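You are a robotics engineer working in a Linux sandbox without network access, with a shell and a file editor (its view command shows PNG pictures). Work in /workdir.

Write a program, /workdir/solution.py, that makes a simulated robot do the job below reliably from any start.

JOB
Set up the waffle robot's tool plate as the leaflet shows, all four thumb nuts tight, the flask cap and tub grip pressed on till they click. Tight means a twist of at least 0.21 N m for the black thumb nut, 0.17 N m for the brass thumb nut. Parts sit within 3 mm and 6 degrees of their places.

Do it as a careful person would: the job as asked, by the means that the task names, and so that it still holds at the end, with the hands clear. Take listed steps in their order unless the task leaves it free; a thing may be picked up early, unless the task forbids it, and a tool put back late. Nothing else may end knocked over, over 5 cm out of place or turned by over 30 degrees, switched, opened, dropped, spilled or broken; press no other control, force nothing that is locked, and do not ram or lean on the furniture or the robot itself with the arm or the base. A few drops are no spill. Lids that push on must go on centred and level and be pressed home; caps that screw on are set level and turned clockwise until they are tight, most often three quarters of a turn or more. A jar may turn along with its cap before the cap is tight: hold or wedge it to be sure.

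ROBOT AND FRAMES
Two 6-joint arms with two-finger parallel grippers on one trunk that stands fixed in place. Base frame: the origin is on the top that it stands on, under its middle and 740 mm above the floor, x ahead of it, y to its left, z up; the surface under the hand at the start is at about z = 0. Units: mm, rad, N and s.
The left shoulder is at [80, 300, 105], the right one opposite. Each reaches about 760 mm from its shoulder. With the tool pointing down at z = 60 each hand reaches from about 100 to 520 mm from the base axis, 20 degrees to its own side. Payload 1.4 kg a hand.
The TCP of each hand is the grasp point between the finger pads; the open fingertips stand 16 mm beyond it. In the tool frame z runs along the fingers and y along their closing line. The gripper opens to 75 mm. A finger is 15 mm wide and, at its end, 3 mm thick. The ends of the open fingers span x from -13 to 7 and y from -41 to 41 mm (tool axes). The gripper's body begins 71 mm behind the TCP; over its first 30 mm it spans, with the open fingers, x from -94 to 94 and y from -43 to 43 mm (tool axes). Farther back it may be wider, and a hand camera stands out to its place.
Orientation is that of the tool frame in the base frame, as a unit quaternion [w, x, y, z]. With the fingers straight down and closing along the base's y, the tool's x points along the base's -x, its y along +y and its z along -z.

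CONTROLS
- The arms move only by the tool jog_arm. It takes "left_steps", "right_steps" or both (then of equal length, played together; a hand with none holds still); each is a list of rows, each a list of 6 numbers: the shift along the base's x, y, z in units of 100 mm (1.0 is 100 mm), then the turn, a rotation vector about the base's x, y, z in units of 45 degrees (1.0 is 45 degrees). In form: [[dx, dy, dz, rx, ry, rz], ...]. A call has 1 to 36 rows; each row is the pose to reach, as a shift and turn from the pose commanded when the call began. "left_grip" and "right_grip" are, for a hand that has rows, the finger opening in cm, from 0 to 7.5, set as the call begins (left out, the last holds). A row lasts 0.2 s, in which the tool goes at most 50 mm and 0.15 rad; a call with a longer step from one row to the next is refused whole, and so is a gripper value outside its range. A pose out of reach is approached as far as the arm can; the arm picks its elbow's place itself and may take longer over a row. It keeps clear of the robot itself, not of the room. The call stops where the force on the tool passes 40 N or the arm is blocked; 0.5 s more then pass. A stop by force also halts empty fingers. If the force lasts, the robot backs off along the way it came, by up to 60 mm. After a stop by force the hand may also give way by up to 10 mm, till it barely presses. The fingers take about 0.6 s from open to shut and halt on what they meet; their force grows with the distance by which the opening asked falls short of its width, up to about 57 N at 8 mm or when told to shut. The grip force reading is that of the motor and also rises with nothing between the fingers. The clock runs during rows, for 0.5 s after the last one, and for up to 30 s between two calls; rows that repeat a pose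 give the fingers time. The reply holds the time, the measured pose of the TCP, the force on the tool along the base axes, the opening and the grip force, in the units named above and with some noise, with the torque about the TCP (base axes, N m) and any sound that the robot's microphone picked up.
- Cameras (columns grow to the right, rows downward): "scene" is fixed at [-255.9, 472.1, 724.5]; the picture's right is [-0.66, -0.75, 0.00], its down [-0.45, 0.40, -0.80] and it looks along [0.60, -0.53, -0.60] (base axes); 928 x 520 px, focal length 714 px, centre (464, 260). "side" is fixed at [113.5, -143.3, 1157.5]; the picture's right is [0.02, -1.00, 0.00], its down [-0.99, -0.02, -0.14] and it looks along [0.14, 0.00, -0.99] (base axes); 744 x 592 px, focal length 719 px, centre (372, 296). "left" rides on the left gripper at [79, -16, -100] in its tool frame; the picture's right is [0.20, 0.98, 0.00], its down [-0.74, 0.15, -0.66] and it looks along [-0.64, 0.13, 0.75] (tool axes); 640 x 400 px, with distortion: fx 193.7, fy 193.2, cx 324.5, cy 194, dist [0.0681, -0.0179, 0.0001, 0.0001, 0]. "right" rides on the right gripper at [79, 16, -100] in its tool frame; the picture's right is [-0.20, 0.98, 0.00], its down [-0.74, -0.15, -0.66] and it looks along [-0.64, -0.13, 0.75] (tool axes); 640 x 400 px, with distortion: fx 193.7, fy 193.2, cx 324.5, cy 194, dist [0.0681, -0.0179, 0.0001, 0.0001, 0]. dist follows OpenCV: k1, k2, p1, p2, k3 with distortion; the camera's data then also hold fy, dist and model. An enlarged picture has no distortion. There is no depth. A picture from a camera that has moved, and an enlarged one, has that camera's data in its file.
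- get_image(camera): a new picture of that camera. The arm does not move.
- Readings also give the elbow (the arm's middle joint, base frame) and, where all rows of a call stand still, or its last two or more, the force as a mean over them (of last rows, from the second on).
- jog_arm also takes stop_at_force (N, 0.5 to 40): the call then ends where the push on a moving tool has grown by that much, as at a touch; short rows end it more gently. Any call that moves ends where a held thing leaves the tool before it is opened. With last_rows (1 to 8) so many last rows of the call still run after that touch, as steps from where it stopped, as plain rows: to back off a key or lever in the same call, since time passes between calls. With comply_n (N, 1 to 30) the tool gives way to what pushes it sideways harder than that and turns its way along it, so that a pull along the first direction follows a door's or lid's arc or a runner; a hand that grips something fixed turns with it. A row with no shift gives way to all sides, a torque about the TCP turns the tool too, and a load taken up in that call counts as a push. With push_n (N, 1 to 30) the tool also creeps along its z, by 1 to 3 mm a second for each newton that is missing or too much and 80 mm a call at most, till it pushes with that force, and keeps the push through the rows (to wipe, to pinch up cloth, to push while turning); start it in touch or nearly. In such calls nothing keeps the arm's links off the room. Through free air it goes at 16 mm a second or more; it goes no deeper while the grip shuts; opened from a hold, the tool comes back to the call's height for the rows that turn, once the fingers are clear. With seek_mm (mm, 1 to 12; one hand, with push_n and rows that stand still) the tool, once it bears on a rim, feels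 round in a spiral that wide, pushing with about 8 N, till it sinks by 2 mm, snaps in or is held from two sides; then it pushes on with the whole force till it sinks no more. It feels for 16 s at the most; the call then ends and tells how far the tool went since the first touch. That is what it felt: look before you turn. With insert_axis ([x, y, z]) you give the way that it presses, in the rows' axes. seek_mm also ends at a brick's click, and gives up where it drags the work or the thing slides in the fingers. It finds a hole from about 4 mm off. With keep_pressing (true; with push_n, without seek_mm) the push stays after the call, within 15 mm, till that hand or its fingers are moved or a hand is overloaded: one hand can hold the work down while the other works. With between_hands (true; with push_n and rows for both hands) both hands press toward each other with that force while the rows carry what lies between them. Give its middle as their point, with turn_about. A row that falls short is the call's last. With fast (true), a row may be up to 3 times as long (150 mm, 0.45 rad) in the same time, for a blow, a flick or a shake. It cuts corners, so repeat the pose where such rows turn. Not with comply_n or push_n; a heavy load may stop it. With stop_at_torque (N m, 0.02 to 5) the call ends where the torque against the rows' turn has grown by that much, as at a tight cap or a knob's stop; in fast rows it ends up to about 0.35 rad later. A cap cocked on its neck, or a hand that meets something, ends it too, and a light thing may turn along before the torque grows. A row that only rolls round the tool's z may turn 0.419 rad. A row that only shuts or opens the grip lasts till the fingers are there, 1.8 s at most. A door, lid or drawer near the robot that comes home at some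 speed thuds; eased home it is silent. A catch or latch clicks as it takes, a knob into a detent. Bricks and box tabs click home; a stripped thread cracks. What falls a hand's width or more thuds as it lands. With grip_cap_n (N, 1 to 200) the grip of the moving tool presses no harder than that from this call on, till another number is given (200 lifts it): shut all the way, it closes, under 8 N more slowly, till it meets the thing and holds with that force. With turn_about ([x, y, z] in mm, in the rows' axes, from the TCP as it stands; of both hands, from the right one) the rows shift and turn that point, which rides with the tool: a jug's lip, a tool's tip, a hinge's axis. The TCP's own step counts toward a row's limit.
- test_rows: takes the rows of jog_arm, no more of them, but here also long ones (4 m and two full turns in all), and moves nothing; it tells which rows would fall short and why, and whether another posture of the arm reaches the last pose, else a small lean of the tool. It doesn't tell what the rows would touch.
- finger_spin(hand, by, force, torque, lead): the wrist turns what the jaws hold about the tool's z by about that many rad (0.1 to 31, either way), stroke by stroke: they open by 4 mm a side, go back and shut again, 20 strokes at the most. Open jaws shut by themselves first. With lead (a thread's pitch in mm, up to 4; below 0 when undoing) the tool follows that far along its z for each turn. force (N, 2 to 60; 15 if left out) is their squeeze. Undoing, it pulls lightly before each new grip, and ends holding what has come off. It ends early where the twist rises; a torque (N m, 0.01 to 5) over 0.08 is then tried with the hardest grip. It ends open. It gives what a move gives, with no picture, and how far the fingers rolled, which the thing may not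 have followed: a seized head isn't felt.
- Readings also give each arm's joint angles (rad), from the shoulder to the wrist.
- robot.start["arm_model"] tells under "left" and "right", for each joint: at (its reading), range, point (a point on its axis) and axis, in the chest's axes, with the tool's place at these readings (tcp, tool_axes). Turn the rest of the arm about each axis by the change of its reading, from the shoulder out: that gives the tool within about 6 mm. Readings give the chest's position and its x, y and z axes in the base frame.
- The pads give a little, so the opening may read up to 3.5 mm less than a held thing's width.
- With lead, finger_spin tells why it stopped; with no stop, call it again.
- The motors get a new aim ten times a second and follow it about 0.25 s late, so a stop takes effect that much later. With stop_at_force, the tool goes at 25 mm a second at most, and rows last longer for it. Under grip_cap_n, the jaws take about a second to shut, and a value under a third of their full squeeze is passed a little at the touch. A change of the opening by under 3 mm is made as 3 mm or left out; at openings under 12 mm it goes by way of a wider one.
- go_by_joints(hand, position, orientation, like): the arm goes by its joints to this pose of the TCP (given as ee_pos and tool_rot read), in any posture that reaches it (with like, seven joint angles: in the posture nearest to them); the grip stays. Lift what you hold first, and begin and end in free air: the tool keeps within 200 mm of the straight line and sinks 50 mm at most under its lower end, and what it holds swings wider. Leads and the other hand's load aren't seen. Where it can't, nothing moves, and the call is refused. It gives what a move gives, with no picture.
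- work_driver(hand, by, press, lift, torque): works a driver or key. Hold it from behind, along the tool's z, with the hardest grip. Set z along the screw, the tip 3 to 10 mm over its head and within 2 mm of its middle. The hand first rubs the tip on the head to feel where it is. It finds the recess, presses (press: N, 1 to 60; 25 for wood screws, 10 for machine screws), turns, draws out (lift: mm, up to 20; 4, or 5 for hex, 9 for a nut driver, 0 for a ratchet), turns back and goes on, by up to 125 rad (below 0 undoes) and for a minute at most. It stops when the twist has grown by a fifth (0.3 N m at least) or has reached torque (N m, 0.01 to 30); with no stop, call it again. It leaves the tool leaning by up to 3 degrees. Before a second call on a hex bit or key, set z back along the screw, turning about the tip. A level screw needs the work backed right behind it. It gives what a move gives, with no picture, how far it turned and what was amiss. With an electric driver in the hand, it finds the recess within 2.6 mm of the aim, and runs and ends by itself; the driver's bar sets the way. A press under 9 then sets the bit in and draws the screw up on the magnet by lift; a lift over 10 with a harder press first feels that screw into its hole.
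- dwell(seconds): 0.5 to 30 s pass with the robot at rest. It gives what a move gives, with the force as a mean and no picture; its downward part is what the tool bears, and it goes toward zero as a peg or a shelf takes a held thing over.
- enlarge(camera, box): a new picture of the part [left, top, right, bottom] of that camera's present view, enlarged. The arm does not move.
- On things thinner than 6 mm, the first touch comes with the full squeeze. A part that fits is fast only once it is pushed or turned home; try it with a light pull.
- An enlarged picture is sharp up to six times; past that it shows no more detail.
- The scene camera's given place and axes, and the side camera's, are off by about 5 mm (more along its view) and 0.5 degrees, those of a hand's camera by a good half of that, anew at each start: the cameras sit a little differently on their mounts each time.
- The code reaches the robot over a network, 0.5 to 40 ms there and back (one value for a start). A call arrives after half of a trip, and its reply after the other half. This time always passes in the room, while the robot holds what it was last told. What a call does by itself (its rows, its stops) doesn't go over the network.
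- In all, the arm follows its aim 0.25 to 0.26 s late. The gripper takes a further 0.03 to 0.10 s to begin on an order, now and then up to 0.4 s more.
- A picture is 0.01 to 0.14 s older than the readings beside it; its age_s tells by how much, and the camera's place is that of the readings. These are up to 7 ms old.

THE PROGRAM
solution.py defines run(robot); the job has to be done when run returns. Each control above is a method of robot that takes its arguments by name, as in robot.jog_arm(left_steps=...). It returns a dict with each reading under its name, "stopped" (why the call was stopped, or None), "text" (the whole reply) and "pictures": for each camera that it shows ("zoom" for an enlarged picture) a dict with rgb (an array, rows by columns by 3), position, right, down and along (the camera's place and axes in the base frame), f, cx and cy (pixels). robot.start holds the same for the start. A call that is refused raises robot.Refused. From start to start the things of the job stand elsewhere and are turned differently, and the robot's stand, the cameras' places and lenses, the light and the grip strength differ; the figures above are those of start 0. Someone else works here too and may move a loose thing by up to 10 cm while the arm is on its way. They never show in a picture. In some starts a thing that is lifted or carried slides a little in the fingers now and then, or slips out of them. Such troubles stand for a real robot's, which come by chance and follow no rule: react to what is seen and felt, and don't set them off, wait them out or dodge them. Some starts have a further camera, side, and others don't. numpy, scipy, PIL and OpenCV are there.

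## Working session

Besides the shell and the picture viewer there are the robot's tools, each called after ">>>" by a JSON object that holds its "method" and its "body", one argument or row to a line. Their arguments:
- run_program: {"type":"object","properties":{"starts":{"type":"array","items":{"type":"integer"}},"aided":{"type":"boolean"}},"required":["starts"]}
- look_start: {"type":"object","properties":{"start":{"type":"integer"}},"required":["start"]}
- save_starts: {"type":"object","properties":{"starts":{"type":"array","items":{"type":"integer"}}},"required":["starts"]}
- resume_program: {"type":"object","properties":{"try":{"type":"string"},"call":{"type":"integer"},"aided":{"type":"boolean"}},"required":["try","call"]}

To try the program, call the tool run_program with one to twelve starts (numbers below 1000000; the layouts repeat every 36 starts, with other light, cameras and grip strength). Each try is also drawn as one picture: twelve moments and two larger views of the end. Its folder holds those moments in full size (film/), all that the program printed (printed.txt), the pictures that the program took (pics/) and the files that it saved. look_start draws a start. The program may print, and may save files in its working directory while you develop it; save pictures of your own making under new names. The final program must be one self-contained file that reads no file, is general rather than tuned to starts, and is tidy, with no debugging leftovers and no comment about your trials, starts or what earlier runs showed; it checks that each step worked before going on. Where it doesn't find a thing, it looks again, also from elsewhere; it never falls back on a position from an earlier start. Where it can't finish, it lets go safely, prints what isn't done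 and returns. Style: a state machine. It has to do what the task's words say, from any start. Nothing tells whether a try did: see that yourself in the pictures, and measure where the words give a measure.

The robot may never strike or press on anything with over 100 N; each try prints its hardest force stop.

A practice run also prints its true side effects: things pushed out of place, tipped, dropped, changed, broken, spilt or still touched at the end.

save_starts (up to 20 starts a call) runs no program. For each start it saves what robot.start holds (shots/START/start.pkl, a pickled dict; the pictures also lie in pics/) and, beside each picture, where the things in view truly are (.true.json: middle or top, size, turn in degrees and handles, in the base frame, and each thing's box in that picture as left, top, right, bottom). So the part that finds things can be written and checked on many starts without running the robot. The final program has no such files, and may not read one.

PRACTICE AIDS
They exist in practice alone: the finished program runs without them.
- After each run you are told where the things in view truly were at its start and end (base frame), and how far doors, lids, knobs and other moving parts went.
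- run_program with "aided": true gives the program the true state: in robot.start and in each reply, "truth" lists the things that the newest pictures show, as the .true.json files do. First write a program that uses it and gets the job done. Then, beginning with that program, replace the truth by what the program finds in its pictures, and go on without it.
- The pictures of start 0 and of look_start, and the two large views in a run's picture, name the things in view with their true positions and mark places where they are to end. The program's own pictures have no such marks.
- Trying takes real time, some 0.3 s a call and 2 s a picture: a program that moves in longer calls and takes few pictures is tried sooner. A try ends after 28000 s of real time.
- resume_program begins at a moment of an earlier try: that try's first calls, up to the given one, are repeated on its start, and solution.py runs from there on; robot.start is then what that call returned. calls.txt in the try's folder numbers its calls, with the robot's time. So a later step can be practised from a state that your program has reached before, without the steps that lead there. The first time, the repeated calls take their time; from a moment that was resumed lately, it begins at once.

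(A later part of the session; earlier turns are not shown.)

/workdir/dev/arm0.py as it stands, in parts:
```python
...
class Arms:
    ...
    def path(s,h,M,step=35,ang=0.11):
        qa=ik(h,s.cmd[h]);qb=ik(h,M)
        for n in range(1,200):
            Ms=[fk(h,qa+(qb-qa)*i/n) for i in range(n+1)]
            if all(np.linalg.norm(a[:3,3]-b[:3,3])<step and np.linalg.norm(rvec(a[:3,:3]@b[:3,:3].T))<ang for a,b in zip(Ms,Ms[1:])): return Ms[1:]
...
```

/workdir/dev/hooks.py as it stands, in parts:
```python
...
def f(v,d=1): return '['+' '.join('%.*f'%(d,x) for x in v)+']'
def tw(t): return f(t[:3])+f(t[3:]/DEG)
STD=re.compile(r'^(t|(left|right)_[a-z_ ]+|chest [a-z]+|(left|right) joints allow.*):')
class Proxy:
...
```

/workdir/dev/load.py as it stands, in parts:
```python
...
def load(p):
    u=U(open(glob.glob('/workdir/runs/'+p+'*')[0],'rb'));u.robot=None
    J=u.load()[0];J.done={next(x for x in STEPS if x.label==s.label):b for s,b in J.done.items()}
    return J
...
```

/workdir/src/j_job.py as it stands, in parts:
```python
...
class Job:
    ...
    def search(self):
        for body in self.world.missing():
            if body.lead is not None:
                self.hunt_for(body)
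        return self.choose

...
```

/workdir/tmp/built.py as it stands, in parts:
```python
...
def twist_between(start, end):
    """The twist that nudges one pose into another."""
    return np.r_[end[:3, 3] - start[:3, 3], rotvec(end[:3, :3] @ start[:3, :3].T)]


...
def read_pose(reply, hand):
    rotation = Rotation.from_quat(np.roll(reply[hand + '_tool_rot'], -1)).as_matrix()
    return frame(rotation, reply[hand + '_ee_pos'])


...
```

```bash
cd /workdir && awk -F'[[|]' '$2>=197 && $2<=262' runs/065_start189/log.txt | grep -v -E "test_rows|view|hunt" | cut -c1-210 | sed 's/jog_ar//; s/gap.* t/t/' | head -70; cat > tmp/q.py <<'EOF'
import sys; sys.path[:0]=['/workdir/src','/workdir/dev']
from load import *
for r in sys.argv[1:]:
  for p in sorted(glob.glob('/workdir/runs/%s/s*_*.pkl'%r))[:16]:
    J=load(p[len('/workdir/runs/'):-4]);s=J.rig.servos['left']
    print(p[-18:],f(s.trails[:,0]/DEG,2),f(s.trails[:,1]/DEG,2),f(J.world.joints['left']/DEG,0),tw(twist_between(read_pose(J.rig.reply,'left'),s.command)))
EOF
python3 tmp/q.py 065_start189 065_start225
```

```text
[197|314s]      l 2 [-1.7 1.6 -5.1]  -> [115.6 191.3 124.0] F [-2 2 -2] M [-0.06 -0.01 -0.01] t268
[197|314s]       at [-0.5 1.5 1.1]
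[198|314s]      l 1 [1.8 -1.4 -9.9]  -> [116.0 190.8 115.5] F [-0 0 1] M [0.07 0.07 0.02] t269
[198|314s]       at [-0.2 1.0 0.1]
[199|315s]      l 2 [-1.3 1.3 -4.8]  -> [115.6 191.5 109.2] F [1 0 -0] M [-0.08 0.00 0.04] t270
[199|315s]       at [-0.8 1.7 1.2]
[200|316s]      l 1 [1.9 -1.7 -10.0]  -> [114.9 191.3 102.0] F [-1 2 1] M [0.01 0.15 0.01] t270
[200|316s]       at [-1.6 1.5 1.5]
[201|316s]      l 1 [-0.5 0.3 -8.1]  -> [111.4 192.6 98.1] F [0 -0 3] M [0.06 0.15 0.02] t271
[201|316s]       at [-5.0 2.9 5.6]
[202|317s]      l 2 [0.1 0.3 -8.0]  -> [108.3 194.0 93.0] F [2 -0 5] M [0.14 0.35 0.06] t272
[202|317s]       at [-8.0 4.4 8.4]
[202|317s] RELEASE [-85.4 109.4 70.0][5.8 -10.6 -54.7]
[203|318s]      l 1 [0.0 0.0 0.0] {'left_grip': 1.7} -> [107.5 194.3 94.1] F [1 -1 -1] M [0.00 0.03 0.02] the arm can'
[204|319s]      l 5 [0.7 0.6 26.1]  -> [118.5 192.1 110.2] F [2 -3 1] M [0.11 0.03 0.03] t275
[204|319s]       at [11.5 -2.2 -10.2]
[205|320s] SEARCH 
[206|324s]      l 28 [87.9 345.5 184.2]  -> [205.9 536.0 293.9] F [-2 -3 -5] M [-0.01 -0.01 0.01] t282
[206|324s]       at [8.4 -2.2 -10.0]
[208|328s]      r 24 [112.2 566.6 105.4]  -> [310.2 28.9 410.9] F [-3 -2 -5] M [-0.02 -0.03 0.02] t288
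[209|331s]      r 23 [-265.6 135.1 -209.4]  -> [44.4 166.0 202.5] F [-2 -8 -5] M [0.01 0.01 -0.01] t293
[209|331s]       at [2.0 0.2 1.5]
[216|343s]      r 19 [41.9 -39.1 295.3]  -> [86.7 126.2 496.8] F [3 4 6] M [-0.02 0.06 0.04] t301
[217|345s]      r 19 [45.7 -15.5 -330.8]  -> [132.9 110.2 166.0] F [-0 -8 -5] M [0.04 -0.01 -0.02] t305
[217|345s]       at [0.2 -1.9 -0.6]
[222|357s]      r 19 [30.3 2.9 327.3]  -> [161.9 111.8 492.2] F [0 0 2] M [-0.02 0.06 0.05] t313
[223|360s]      r 19 [-4.2 41.6 -293.1]  -> [158.0 155.2 201.5] F [0 -6 -3] M [0.03 0.05 0.00] t318
[223|360s]       at [-0.2 -0.5 0.5]
[230|378s]      r 36 [-56.0 -211.0 42.5]  -> [103.1 -57.9 241.7] F [-0 2 4] M [-0.07 -0.04 0.01] t331
[230|378s]       at [0.2 -1.1 0.3]
[233|392s]      r 19 [-85.8 134.3 320.2]  -> [17.0 75.8 560.3] F [1 -1 1] M [-0.02 -0.04 -0.06] t343
[234|394s]      r 18 [-54.3 79.3 -362.3]  -> [-37.3 157.3 202.2] F [1 -6 -3] M [0.01 0.03 0.03] t347
[234|394s]       at [0.9 1.6 1.2]
[238|415s]      r 23 [354.4 -144.6 213.6]  -> [316.7 15.3 413.7] F [-2 -2 -6] M [0.06 0.03 0.00] t362
[239|418s]      r 22 [-118.6 -551.2 -110.8]  -> [198.9 -537.3 303.2] F [1 -2 2] M [0.03 -0.05 0.00] t367
[239|418s]       at [1.4 0.9 -0.7]
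[241|420s]      l 13 [30.6 -269.4 -82.9]  -> [235.9 269.1 211.8] F [1 -0 2] M [0.01 0.00 0.01] t370
[241|420s]       at [8.2 -1.3 -4.5]
[245|438s]      l 13 [-30.7 267.1 91.9]  -> [204.7 533.9 302.3] F [2 -0 0] M [0.01 0.02 0.07] t383
[245|438s]       at [7.2 -4.3 -1.6]
[247|442s]      r 25 [-89.2 517.9 -14.0]  -> [109.8 -21.0 288.4] F [2 2 4] M [-0.07 -0.01 -0.04] t388
[247|442s]       at [1.8 -0.6 0.2]
[250|460s] CHOOSE left skewer try 1 missing ['skewer']
[251|469s]      r 22 [89.6 -517.5 14.3]  -> [199.0 -538.5 302.8] F [0 2 -3] M [0.02 -0.07 -0.04] t407
[251|469s]       at [1.5 -0.3 -1.1]
[253|470s] APPROACH skewer left w12+14 tilt 0 skew 0 at [378 301 -0] -> final
[254|472s]      l 15 [185.4 -237.3 -191.1]  -> [390.8 296.2 112.4] F [-5 0 -1] M [-0.05 0.02 -0.01] t411
[254|472s]       at [13.3 -2.7 -7.7]
[255|472s]      l 1 [0.0 0.0 0.0] {'left_grip': 2.6} -> [390.7 296.4 112.5] F [-1 -0 0] M [0.01 0.01 -0.01] t412
[257|474s]      l 5 [-8.5 1.8 -65.8]  -> [382.3 297.8 47.1] F [-1 0 1] M [-0.03 0.04 -0.02] t414
[257|474s]       at [4.8 -1.2 -5.4]
[259|475s]      l 2 [-1.2 1.2 -21.1]  -> [381.1 298.9 25.5] F [-7 0 -0] M [-0.05 -0.04 -0.05] t415
[259|475s]       at [3.6 -0.7 -6.9]
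[260|476s] GRASP 
[261|476s]      l 1 [-3.2 0.7 -6.4]  -> [378.8 298.9 20.5] F [1 -1 1] M [-0.01 0.07 -0.02] t416
[261|476s]       at [1.7 -1.3 -5.8]
[262|477s]      l 1 [-4.7 -0.7 0.4]  -> [375.0 298.7 19.8] F [-2 -0 0] M [0.00 -0.07 0.02] t417
[262|477s]       at [-2.1 -1.4 -6.5]
9/s0064_choose.pkl [-0.20 -0.21 0.06 -0.02 -0.20 -0.20] [0.05 0.10 0.06 0.13 0.15 0.29] [60 -8 -18 -8 0 1] [1.0 -0.4 1.0][0.2 -0.2 -0.2]
9/s0090_choose.pkl [0.07 -0.29 0.40 -0.42 0.03 -0.07] [0.05 0.11 0.10 0.19 0.10 0.22] [-54 30 -9 -21 -0 54] [-0.2 0.7 1.4][-0.3 -0.0 -0.0]
9/s0113_choose.pkl [0.12 -0.03 -0.01 -0.03 -0.45 0.04] [0.05 0.11 0.10 0.20 0.09 0.22] [60 -8 -18 -8 1 -0] [-0.1 -0.8 0.2][-0.2 -0.2 -0.2]
9/s0156_choose.pkl [0.12 -0.03 -0.01 -0.03 -0.45 0.04] [0.05 0.11 0.10 0.20 0.09 0.22] [60 -8 -18 -8 0 -0] [0.0 -0.3 0.1][-0.1 -0.2 -0.1]
9/s0180_choose.pkl [0.02 -0.38 0.24 0.07 -0.37 0.09] [0.04 0.16 0.10 0.25 0.11 0.18] [-48 39 -25 -12 -1 48] [-0.1 -0.6 2.5][-0.5 -0.0 0.2]
s0194_put_back.pkl [0.28 0.16 -0.02 0.75 1.09 -0.89] [0.05 0.13 0.11 0.44 0.00 0.26] [-43 9 40 -22 -12 18] [0.4 8.3 3.0][1.4 0.5 -1.7]
9/s0205_search.pkl [0.28 0.07 -0.14 0.37 0.15 -0.10] [0.05 0.13 0.11 0.44 0.00 0.27] [-36 -9 34 -6 -17 8] [-10.3 2.8 10.0][-0.4 0.3 -0.0]
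9/s0250_choose.pkl [0.80 1.00 -2.00 1.20 -1.20 -2.00] [0.06 0.15 0.14 0.43 0.00 0.25] [58 -10 -16 -10 1 2] [-8.3 3.9 10.9][-0.1 -0.2 -0.2]
s0269_put_back.pkl [-0.39 -1.00 2.00 0.51 -0.31 0.73] [0.07 0.33 0.16 0.38 0.01 0.23] [-45 38 -19 -15 -0 44] [-10.2 3.6 7.8][-0.2 0.2 0.2]
9/s0287_choose.pkl [0.78 -1.00 0.86 1.20 -0.26 -0.88] [0.07 0.33 0.16 0.38 0.01 0.23] [5 22 9 -27 0 49] [-9.0 4.2 11.0][-0.3 0.0 -0.0]
s0305_put_back.pkl [-0.17 -1.00 2.00 0.34 -0.44 0.37] [0.08 0.35 0.15 0.38 0.04 0.18] [-45 38 -20 -14 -1 44] [-9.5 4.7 7.0][-0.3 0.4 0.1]
9/s0323_choose.pkl [0.80 -1.00 0.15 1.20 -0.18 -0.94] [0.08 0.35 0.15 0.38 0.05 0.18] [5 22 7 -27 1 49] [-9.3 4.1 12.2][-0.2 0.1 -0.2]
s0341_put_back.pkl [-0.24 -1.00 1.65 0.95 -0.42 0.31] [0.08 0.35 0.13 0.38 0.04 0.19] [-45 38 -19 -15 -1 44] [-8.7 3.3 9.7][-0.4 0.3 -0.0]
9/s0359_choose.pkl [0.80 -1.00 0.42 1.20 -0.15 -0.74] [0.08 0.36 0.13 0.38 0.05 0.19] [5 24 5 -26 1 50] [-9.1 3.9 11.2][-0.3 -0.2 -0.1]
s0377_put_back.pkl [-0.27 -1.00 2.00 0.31 -0.40 0.18] [0.09 0.35 0.14 0.36 0.05 0.19] [-45 39 -20 -14 -1 45] [-9.5 3.9 7.9][-0.4 0.2 -0.2]
9/s0395_choose.pkl [0.80 -1.00 0.38 1.20 -0.15 -1.06] [0.09 0.36 0.14 0.36 0.05 0.19] [4 25 3 -25 1 50] [-9.6 4.2 10.9][-0.3 -0.1 -0.1]
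5/s0064_choose.pkl [-0.01 -0.33 0.49 -0.23 -0.07 -0.03] [0.05 0.11 0.10 0.09 0.19 0.22] [60 -8 -19 -8 -0 0] [0.4 -0.3 -0.8][-0.1 -0.1 0.0]
5/s0092_choose.pkl [-0.05 0.01 -0.00 -0.13 0.20 0.05] [0.04 0.15 0.09 0.13 0.19 0.19] [-64 19 7 -35 21 62] [0.7 -0.1 1.7][-0.2 -0.1 0.1]
5/s0122_choose.pkl [-0.04 -0.06 0.13 0.05 -0.02 0.11] [0.04 0.15 0.09 0.13 0.19 0.19] [60 -8 -18 -8 0 -0] [-0.2 -1.7 0.0][-0.1 -0.1 -0.2]
5/s0168_choose.pkl [0.14 0.17 -0.64 0.41 0.18 -0.84] [0.04 0.15 0.09 0.14 0.19 0.21] [-54 25 -4 -20 -0 75] [1.1 0.2 3.1][-0.2 -0.1 -0.9]
5/s0193_choose.pkl [0.04 -0.07 -0.23 0.10 -0.05 -0.72] [0.04 0.18 0.10 0.17 0.16 0.22] [-48 39 -26 -12 -0 48] [0.4 1.0 1.6][-0.4 -0.5 -0.9]
s0212_put_back.pkl [0.16 -0.29 0.06 0.39 0.50 -1.33] [0.04 0.17 0.09 0.23 0.17 0.19] [-37 8 42 -23 -13 22] [-0.3 4.4 2.1][0.1 0.1 -1.4]
5/s0224_search.pkl [0.18 0.21 -0.35 0.29 0.28 -0.71] [0.04 0.17 0.09 0.23 0.17 0.19] [-33 -4 34 -6 -17 15] [-10.3 0.2 9.8][-0.6 0.2 0.0]
5/s0244_choose.pkl [0.80 1.00 -2.00 1.20 -1.20 -2.00] [0.04 0.17 0.10 0.23 0.17 0.20] [58 -9 -14 -11 2 1] [-9.4 1.7 12.0][-0.0 -0.0 -0.2]
5/s0261_search.pkl [-0.80 -1.00 -1.05 1.20 0.29 2.00] [0.05 0.17 0.10 0.42 0.18 0.21] [-71 -20 46 -43 -10 -26] [-11.6 0.8 11.3][-0.2 0.1 -0.3]
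5/s0278_choose.pkl [0.80 0.86 -2.00 1.20 -1.20 -1.98] [0.06 0.18 0.11 0.42 0.18 0.21] [57 -10 -15 -10 2 4] [-10.5 0.5 9.3][-0.6 0.0 0.3]
5/s0296_search.pkl [-0.80 -1.00 -1.22 1.20 0.93 2.00] [0.07 0.20 0.11 0.45 0.18 0.22] [-72 -23 49 -45 -9 -24] [-9.4 0.5 11.6][0.1 0.2 0.0]
5/s0313_choose.pkl [0.80 0.62 -2.00 1.20 -1.20 -1.99] [0.07 0.21 0.12 0.45 0.17 0.22] [57 -10 -16 -9 3 4] [-10.5 0.2 8.5][-0.5 -0.1 0.2]
s0325_back_off.pkl [-0.80 -1.00 -1.41 1.20 0.69 2.00] [0.08 0.19 0.12 0.44 0.16 0.21] [-72 -20 53 -50 -10 -31] [-11.2 2.4 7.1][0.5 0.6 -0.1]
5/s0333_choose.pkl [-0.80 -1.00 -1.41 1.20 0.69 2.00] [0.08 0.19 0.12 0.44 0.16 0.21] [-70 -22 47 -44 -10 -32] [-10.2 1.3 11.7][0.2 0.1 -0.1]
5/s0359_choose.pkl [0.80 0.53 -2.00 1.20 -1.20 -2.00] [0.09 0.19 0.12 0.45 0.16 0.21] [56 -10 -16 -10 3 4] [-12.3 0.1 9.0][-0.5 -0.0 0.3]
s0384_put_back.pkl [0.80 0.53 -2.00 1.20 -1.20 -2.00] [0.09 0.19 0.12 0.45 0.16 0.21] [56 -9 -16 -9 3 4] [-12.2 0.2 9.1][-0.4 -0.0 0.1]
```

```bash
cd /workdir && grep -h "the arm can'" runs/06*/log.txt runs/05*/log.txt | cut -c1-420 | head -5; grep -c "the arm can'" runs/06[0-5]*/log.txt | grep -v ":0"; echo; cat runs/06[0-5]*/log.txt runs/05*/log.txt | grep jog_ar | sed -E 's/.* gap [0-9.-]+ [0-9.-]+ //; s/ t[0-9]+$//; s/[0-9]+(\.[0-9]+)?/N/g; s/left|right/H/g' | cut -c1-150 | sort | uniq -c | sort -rn | head -50
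```

```text
[382|746s]     jog_ar l 1 [0.0 0.0 0.0] {'left_grip': 4.0} -> [238.5 -22.5 43.5] F [0 0 -0] M [-0.02 -0.02 0.00] gap 40.3 0.0  left hand out of reach, approached as far as the arm can: row 1 (row 1: the arm can't take that pose from this posture; short by 0.0 mm and 0.07 rad) t630
[211|444s]     jog_ar r 1 [0.0 0.0 0.0] {'right_grip': 4.0} -> [240.8 -298.8 41.4] F [-1 1 0] M [0.01 -0.01 -0.04] gap 39.6 0.1  right hand out of reach, approached as far as the arm can: row 1 (row 1: the arm can't take that pose from this posture; short by 0.0 mm and 0.052 rad) t287
[273|570s]     jog_ar r 1 [0.0 0.0 0.0] {'right_grip': 4.0} -> [241.7 -213.6 43.3] F [0 -0 0] M [0.00 -0.01 0.00] gap 40.3 0.1  right hand out of reach, approached as far as the arm can: row 1 (row 1: the arm can't take that pose from this posture; short by 0.0 mm and 0.052 rad) t407
[346|691s]     jog_ar r 1 [0.0 0.0 0.0] {'right_grip': 4.0} -> [242.0 -122.3 42.8] F [-1 0 0] M [0.00 -0.01 -0.03] gap 39.5 0.0  right hand out of reach, approached as far as the arm can: row 1 (row 1: the arm can't take that pose from this posture; short by 0.0 mm and 0.07 rad) t548
[468|1172s]     jog_ar l 1 [0.0 0.0 0.0] {'left_grip': 4.0} -> [237.6 -27.8 45.5] F [0 0 0] M [0.01 -0.03 0.01] gap 40.0 0.1  left hand out of reach, approached as far as the arm can: row 1 (row 1: the arm can't take that pose from this posture; short by 0.0 mm and 0.052 rad) t696
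runs/062_start180/log.txt:1
runs/062_start182/log.txt:3
runs/063_start183/log.txt:1
runs/063_start184/log.txt:1
runs/065_start189/log.txt:1
runs/065_start220/log.txt:1
runs/065_start225/log.txt:1

  28377  
    535  stops so far: N, the hardest at N N
     94 stopped in row N (H hand): the torque grew by the amount asked; the commanded pose is  stopped in row N (H hand): the torque grew by the amount
     84  heard: snap
     75 stopped in row N (H hand): the torque grew by the amount asked; the commanded pose is n stopped in row N (H hand): the torque grew by the amount 
     36 stopped in row N (H hand): the torque grew by the amount asked; the commanded pose is stopped in row N (H hand): the torque grew by the amoun
     31  H hand out of reach, approached as far as the arm can: row N (row N: joint N at its end (N is at the shoulder); short by N mm and N rad) | stops so f
     29  H hand out of reach, approached as far as the arm can: row N (row N: the arm would meet the robot's body; short by N mm and N rad)
     19  H hand out of reach, approached as far as the arm can: row N (row N: the arm can't take that pose from this posture; short by N mm and N rad)
      8 stopped in row N (H hand): the force on the tool passed its limit at N N (the reading stops so far: N, the hardest at N N | stopped in row N (rig
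      7 stopped in row N (H hand): the held thing H the tool; the commanded pose is now the  stopped in row N (H hand): the held thing H the tool; 
      5 stopped in row N (H hand): the held thing H the tool; the commanded pose is now the stopped in row N (H hand): the held thing H the tool;
      5 stopped in row N (H hand): the held thing H the tool; the commanded pose is now th stopped in row N (H hand): the held thing H the tool
      5 stopped in row N (H hand): the force on the tool passed its limit at N N (the reading stops so far: N, the hardest at N N | stopped in row N (ri
      4 stopped in row N (H hand): the force on the tool passed its limit at N N (the reading stops so far: N, the hardest at N N | stopped in row N (le
      3  H hand out of reach, approached as far as the arm can: row N (row N: joint N, N at its end (N is at the shoulder); short by N mm and N rad) | stops s
      2 stopped in row N (H hand): the force on the tool passed its limit at N N (the readings stops so far: N, the hardest at N N | stopped in row N (lef
      2  heard: snap | stops so far: N, the hardest at N N
      2  H hand out of reach, approached as far as the arm can: row N (row N: the arm would meet the other arm; short by N mm and N rad)
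      1 stopped in row N (H hand): the torque grew by the amount asked; the commanded pose is n stops so far: N, the hardest at N N | stopped in row N (lef
      1 stopped in row N (H hand): the held thing H the tool; the commanded pose is now the heard: thud | stopped in row N (H hand): the held thing 
      1 stopped in row N (H hand): the held thing H the tool; the commanded pose is now th heard: thud | stopped in row N (H hand): the held thing
      1 stopped in row N (H hand): the force on the tool passed its limit at N N (the readin stops so far: N, the hardest at N N | stopped in row N (ri
      1  heard: thud, thud | stops so far: N, the hardest at N N
```

```bash
cd /workdir && grep -h "the arm can'" runs/065_start189/log.txt runs/065_start225/log.txt runs/065_start220/log.txt runs/063_start18[34]/log.txt runs/062_start18[02]/log.txt | cut -c1-520; grep -h "stopped in row" runs/06*/log.txt | cut -c90-400 | sed -E 's/[0-9]+(\.[0-9]+)?/N/g' | sort | uniq -c | sort -rn | head -3; awk -F'[[|]' '$2>=219 && $2<=226' runs/065_start225/log.txt | grep -v -E "test_rows|view|hunt" | cut -c1-250
```

```text
[203|318s]     jog_ar l 1 [0.0 0.0 0.0] {'left_grip': 1.7} -> [107.5 194.3 94.1] F [1 -1 -1] M [0.00 0.03 0.02] gap 16.8 0.0  left hand out of reach, approached as far as the arm can: row 1 (row 1: the arm can't take that pose from this posture; short by 0.0 mm and 0.052 rad) t274
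[222|324s]     jog_ar l 1 [0.0 0.0 0.0] {'left_grip': 1.7} -> [107.7 190.2 86.5] F [3 -1 0] M [-0.02 0.09 0.01] gap 16.8 0.0  left hand out of reach, approached as far as the arm can: row 1 (row 1: the arm can't take that pose from this posture; short by 0.0 mm and 0.052 rad) t281
[147|263s]     jog_ar r 1 [0.0 0.0 0.0] {'right_grip': 4.0} -> [239.5 -125.1 42.6] F [-0 -0 1] M [-0.05 0.01 0.03] gap 40.2 0.1  right hand out of reach, approached as far as the arm can: row 1 (row 1: the arm can't take that pose from this posture; short by 0.0 mm and 0.052 rad) t217
[468|1172s]     jog_ar l 1 [0.0 0.0 0.0] {'left_grip': 4.0} -> [237.6 -27.8 45.5] F [0 0 0] M [0.01 -0.03 0.01] gap 40.0 0.1  left hand out of reach, approached as far as the arm can: row 1 (row 1: the arm can't take that pose from this posture; short by 0.0 mm and 0.052 rad) t696
[386|762s]     jog_ar r 1 [0.0 0.0 0.0] {'right_grip': 4.0} -> [239.7 -216.1 41.7] F [-1 -1 0] M [-0.02 0.03 -0.02] gap 39.6 0.1  right hand out of reach, approached as far as the arm can: row 1 (row 1: the arm can't take that pose from this posture; short by 0.0 mm and 0.07 rad) t508
[382|746s]     jog_ar l 1 [0.0 0.0 0.0] {'left_grip': 4.0} -> [238.5 -22.5 43.5] F [0 0 -0] M [-0.02 -0.02 0.00] gap 40.3 0.0  left hand out of reach, approached as far as the arm can: row 1 (row 1: the arm can't take that pose from this posture; short by 0.0 mm and 0.07 rad) t630
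[211|444s]     jog_ar r 1 [0.0 0.0 0.0] {'right_grip': 4.0} -> [240.8 -298.8 41.4] F [-1 1 0] M [0.01 -0.01 -0.04] gap 39.6 0.1  right hand out of reach, approached as far as the arm can: row 1 (row 1: the arm can't take that pose from this posture; short by 0.0 mm and 0.052 rad) t287
[273|570s]     jog_ar r 1 [0.0 0.0 0.0] {'right_grip': 4.0} -> [241.7 -213.6 43.3] F [0 -0 0] M [0.00 -0.01 0.00] gap 40.3 0.1  right hand out of reach, approached as far as the arm can: row 1 (row 1: the arm can't take that pose from this posture; short by 0.0 mm and 0.052 rad) t407
[346|691s]     jog_ar r 1 [0.0 0.0 0.0] {'right_grip': 4.0} -> [242.0 -122.3 42.8] F [-1 0 0] M [0.00 -0.01 -0.03] gap 39.5 0.0  right hand out of reach, approached as far as the arm can: row 1 (row 1: the arm can't take that pose from this posture; short by 0.0 mm and 0.07 rad) t548
      5 t': True, 'right_grip': N} -> [N -N N] F [N N N] M [-N N -N] gap N N stopped in row N (right hand): the torque grew by the amount asked; the commanded pose is  stopped in row N (right hand): the torque grew by the amount tN
      4 t': True, 'left_grip': N} -> [N -N N] F [N -N N] M [N N -N] gap N N stopped in row N (left hand): the torque grew by the amount asked; the commanded pose is n stopped in row N (left hand): the torque grew by the amount  tN
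      4 st': True, 'right_grip': N} -> [N -N N] F [N N N] M [N -N -N] gap N N stopped in row N (right hand): the torque grew by the amount asked; the commanded pose is  stopped in row N (right hand): the torque grew by the amount tN
[219|322s]     jog_ar l 1 [-0.4 -0.6 -7.5]  -> [116.8 189.4 94.8] F [0 0 3] M [0.12 0.07 0.04] gap 10.8 54.0   t278
[219|322s]       at [-0.4 0.6 1.9]
[220|323s]     jog_ar l 1 [-0.1 -0.0 -7.7]  -> [112.0 189.9 90.7] F [2 -0 4] M [0.09 0.21 0.03] gap 10.8 54.0   t278
[220|323s]       at [-5.1 1.2 5.6]
[221|323s]     jog_ar l 2 [0.5 0.8 -8.0]  -> [108.9 190.4 86.0] F [1 -1 6] M [0.09 0.30 0.08] gap 10.8 53.4   t279
[221|323s]       at [-8.2 1.7 8.6]
[221|323s] RELEASE [-81.8 105.6 63.9][1.0 -8.3 -50.5]
[222|324s]     jog_ar l 1 [0.0 0.0 0.0] {'left_grip': 1.7} -> [107.7 190.2 86.5] F [3 -1 0] M [-0.02 0.09 0.01] gap 16.8 0.0  left hand out of reach, approached as far as the arm can: row 1 (row 1: the arm can't take that pose from this posture; shor
[223|325s]     jog_ar l 4 [1.4 0.6 27.4]  -> [119.4 190.6 104.1] F [3 -2 2] M [0.04 0.03 0.01] gap 16.8 0.1   t282
[223|325s]       at [11.9 0.4 -9.5]
[224|326s] SEARCH 
[225|329s]     jog_ar l 27 [86.0 349.3 192.0]  -> [204.6 537.8 293.3] F [1 -0 -0] M [-0.04 -0.01 0.02] gap 16.8 0.1   t288
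[225|329s]       at [7.1 -0.4 -10.6]
```

```bash
cd /workdir && cat > tmp/q.py <<'EOF'
import sys; sys.path[:0]=['/workdir/src','/workdir/dev']
from load import *
for r,h,n in (('063_start183','left',468),('063_start184','right',386),('062_start180','left',382),('062_start182','right',211),('062_start182','right',346),('065_start220','right',147)):
  ps=sorted(glob.glob('/workdir/runs/%s/s*_*.pkl'%r));i=next(i for i,p in enumerate(ps) if int(re.search(r's(\d+)_',p.split('/')[-1])[1])>n)
  print(r,h,n)
  for p in ps[i-2:i+3]:
    J=load(p[len('/workdir/runs/'):-4]);s=J.rig.servos[h]
    print('  ',p[-16:-4],f(s.trails[:,0]/DEG,2),f(J.world.joints[h]/DEG,0),tw(twist_between(read_pose(J.rig.reply,h),s.command)))
EOF
python3 tmp/q.py;  awk -F'[[|]' '$2>=455 && $2<=470' runs/063_start183/log.txt | grep -v -E "test_rows|view|hunt" | cut -c1-200 | sed 's/jog_ar//'
```

```text
063_start183 left 468
   s0402_choose [-0.56 -0.14 0.53 -0.37 0.07 0.51] [61 -8 -19 -8 0 -1] [1.8 -0.3 -1.4][0.0 -0.0 -0.1]
   s0426_choose [-0.56 -0.14 0.53 -0.37 0.07 0.51] [61 -8 -19 -8 0 -1] [1.8 -0.3 -1.4][0.0 -0.0 -0.1]
   s0470_choose [0.26 -0.59 0.71 -0.04 -0.03 -0.33] [-55 23 -2 -22 0 90] [-0.4 4.0 1.5][-0.0 0.0 -0.2]
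   s0477_search [0.39 0.01 -0.07 0.07 0.03 -0.09] [-23 -7 34 -27 0 50] [1.0 0.7 -0.1][-0.0 0.1 0.4]
   s0493_choose [0.24 -0.19 -0.42 0.49 0.12 -0.01] [-20 5 -5 -7 0 0] [-0.7 1.8 2.1][0.2 0.0 0.4]
063_start184 right 386
   s0325_choose [0.44 0.57 -0.17 -0.16 -0.17 -0.59] [14 -19 43 -22 -0 84] [0.7 0.8 0.0][-0.3 0.1 -0.2]
   s0347_choose [-0.02 -0.20 -0.01 -0.05 0.22 -0.68] [5 -14 40 -24 10 -77] [0.1 0.6 0.6][0.2 0.3 -0.8]
   s0388_choose [-0.73 -0.06 -0.61 0.69 -0.01 0.35] [39 -12 39 -24 -0 82] [1.7 -2.2 3.6][0.1 -0.1 -0.2]
   s0410_choose [-0.52 -0.17 -0.33 0.48 0.05 0.61] [35 -0 26 -25 0 -62] [1.0 -1.5 2.7][0.2 0.0 0.2]
   s0453_choose [-0.11 0.06 -0.21 0.25 0.04 -0.43] [54 -2 29 -26 -0 84] [-0.2 -0.6 1.6][0.1 0.1 -0.5]
062_start180 left 382
   s0314_choose [-0.31 0.31 -0.26 0.20 -0.05 0.49] [60 -9 -17 -9 0 -0] [1.1 -0.4 0.8][-0.1 -0.0 -0.0]
   s0340_choose [0.16 -0.11 -0.33 0.32 0.32 -0.09] [-67 20 2 -21 -0 -96] [0.7 -0.5 1.8][0.1 -0.1 -0.2]
   s0384_choose [0.04 -0.15 0.53 -0.63 0.28 -0.17] [-54 23 -1 -20 -0 89] [1.0 0.8 0.1][-0.1 -0.4 -0.2]
   s0409_choose [-0.40 0.26 -0.10 -0.03 -0.14 0.34] [61 -9 -17 -9 0 -1] [2.1 -1.2 0.2][-0.2 -0.0 -0.2]
   s0437_choose [0.17 0.10 -0.12 0.02 -0.08 0.01] [-45 36 -22 -12 -3 47] [0.2 0.6 1.0][-0.2 0.2 0.2]
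062_start182 right 211
   s0146_choose [-0.02 -0.19 0.31 -0.33 0.08 0.16] [37 7 23 -29 1 -33] [0.2 -0.4 0.3][0.1 -0.2 0.1]
   s0170_choose [-0.19 0.04 0.06 -0.17 0.13 0.08] [1 -9 35 -24 -0 3] [-0.2 -0.4 0.4][0.1 -0.0 -0.0]
   s0213_choose [-0.24 0.87 -0.80 0.26 -0.18 0.21] [16 -19 44 -23 -1 86] [2.7 -0.8 1.9][-0.2 0.2 0.1]
   s0235_choose [-0.27 0.27 -0.52 0.39 -0.07 0.75] [26 -4 31 -25 0 8] [1.2 -1.4 2.6][-0.1 0.2 0.4]
   s0275_choose [-0.42 0.06 -0.53 0.64 -0.14 0.36] [39 -13 39 -24 -1 87] [1.2 -1.7 3.1][-0.2 0.0 0.1]
062_start182 right 346
   s0275_choose [-0.42 0.06 -0.53 0.64 -0.14 0.36] [39 -13 39 -24 -1 87] [1.2 -1.7 3.1][-0.2 0.0 0.1]
   s0304_choose [0.01 0.46 -0.80 0.38 -0.04 0.10] [-60 -8 -18 -8 -0 0] [0.9 -0.9 0.6][0.3 0.1 0.0]
   s0348_choose [-0.10 -0.07 -0.06 0.10 -0.09 -0.10] [54 -2 29 -26 0 88] [0.6 -0.8 1.5][0.0 -0.1 -0.0]
   s0377_choose [-0.10 0.30 0.09 -0.07 0.16 0.13] [-60 -8 -18 -8 -0 -0] [0.4 -0.3 -0.3][0.2 0.0 0.0]
   s0404_choose [-0.14 -0.14 0.03 -0.13 0.04 0.35] [47 -6 33 -49 -22 -39] [0.4 -1.3 0.5][-0.2 0.2 0.4]
065_start220 right 147
   s0081_choose [-0.16 -0.28 0.25 -0.32 0.19 0.07] [37 7 23 -29 0 -34] [-1.1 0.7 1.9][0.6 -0.1 0.1]
   s0104_choose [0.16 0.22 -0.25 0.30 0.19 -0.13] [-60 -9 -18 -9 0 0] [0.3 0.9 0.6][0.1 0.1 0.2]
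   s0149_choose [0.05 -0.17 -0.04 0.36 0.24 -0.31] [54 -1 28 -26 0 81] [-1.4 -0.6 1.8][0.1 0.2 -0.1]
   s0173_choose [0.05 -0.40 0.28 0.13 0.39 0.18] [31 17 8 -23 1 -28] [-2.3 0.3 2.2][0.4 -0.2 0.2]
   s0196_choose [0.47 -0.62 0.39 -0.16 -0.41 -0.10] [47 -7 34 -50 -23 -40] [-2.4 -0.1 1.0][-0.0 0.0 0.3]
[455|1152s] RUN_DOWN [-0.3 -0.1 1.1] 0.6
[456|1158s]      l 12 [-1.6 3.1 -0.4] {'grip_cap_n': 26, 'stop_at_torque': 0.1, 'fast': True, 'left_grip': 0.0} -> [236.6 -25.0 47.8] F [1 -4 4] M [-0.16 0.16 0.07] gap 27.0 22.0   t681
[456|1158s]       at [0.2 0.0 0.5]
[457|1160s]      l 12 [0.7 -3.0 -1.6] {'fast': True, 'left_grip': 4.0} -> [237.0 -28.2 44.0] F [3 -4 -1] M [0.08 -0.04 -0.03] gap 40.0 0.0   t685
[457|1160s]       at [-0.9 -0.5 -1.8]
[458|1161s] RUN_DOWN [-0.3 -0.1 0.3] 0.6
[459|1164s]      l 13 [0.4 3.5 2.8] {'grip_cap_n': 26, 'stop_at_torque': 0.1, 'fast': True, 'left_grip': 0.0} -> [235.5 -28.5 45.2] F [3 -5 3] M [-0.26 -0.04 -0.10] gap 27.0 21.7 stopped in row 
[459|1164s]       at [-1.0 -3.6 -1.4]
[460|1165s]      l 4 [3.8 -0.8 1.7] {'fast': True, 'left_grip': 4.0} -> [238.3 -27.3 45.3] F [1 -0 -1] M [-0.02 0.02 -0.08] gap 40.0 0.0   t689
[460|1165s]       at [0.4 0.4 -0.6]
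[461|1165s] TIGHTEN [-0.3 -0.1 0.1] 0.6
[462|1166s]      l 1 [0.0 0.0 0.0] {'grip_cap_n': 200.0, 'left_grip': 0.0} -> [238.2 -27.3 45.8] F [-1 3 0] M [0.24 0.35 -0.10] gap 26.0 58.2   t690
[463|1167s]      l 2 [-1.0 0.5 -1.6]  -> [237.3 -27.4 45.4] F [-4 6 -1] M [-0.40 -0.21 0.22] gap 26.0 58.1   t691
[463|1167s]       at [-0.1 0.6 -0.1]
[464|1168s]      l 2 [-0.1 -0.1 0.0]  -> [238.9 -26.9 45.3] F [-4 4 0] M [-0.18 -0.31 0.27] gap 26.0 58.0   t692
[464|1168s]       at [1.6 1.2 -0.2]
[465|1169s]      l 2 [-0.5 -0.3 -0.0]  -> [238.4 -27.3 45.3] F [-3 3 0] M [-0.08 -0.17 0.33] gap 26.0 57.7   t693
[465|1169s]       at [1.2 0.9 -0.2]
[466|1170s]      l 2 [-0.2 -0.1 -0.0]  -> [238.1 -27.8 45.2] F [-5 6 0] M [-0.32 -0.43 0.42] gap 26.0 58.1   t694
[466|1170s]       at [1.0 0.5 -0.3]
[467|1171s]      l 2 [0.3 -0.7 -0.0]  -> [237.3 -28.2 45.2] F [-5 8 -0] M [-0.52 -0.32 0.52] gap 26.0 58.0   t695
[467|1171s]       at [0.4 0.2 -0.3]
[468|1172s]      l 1 [0.0 0.0 0.0] {'left_grip': 4.0} -> [237.6 -27.8 45.5] F [0 0 0] M [0.01 -0.03 0.01] gap 40.0 0.1  left hand out of reach, approached as far as the arm can: row 1 (row 1: th
[469|1173s]      l 4 [1.6 0.2 29.6]  -> [239.6 -31.6 73.6] F [1 -0 -3] M [-0.05 -0.01 0.05] gap 40.0 0.0   t697
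[469|1173s]       at [1.8 -4.4 0.1]
[470|1174s] CHECK [-0.3 -0.1 0.1] 0.6
[470|1174s] CHOOSE fork body try 0 missing []
```

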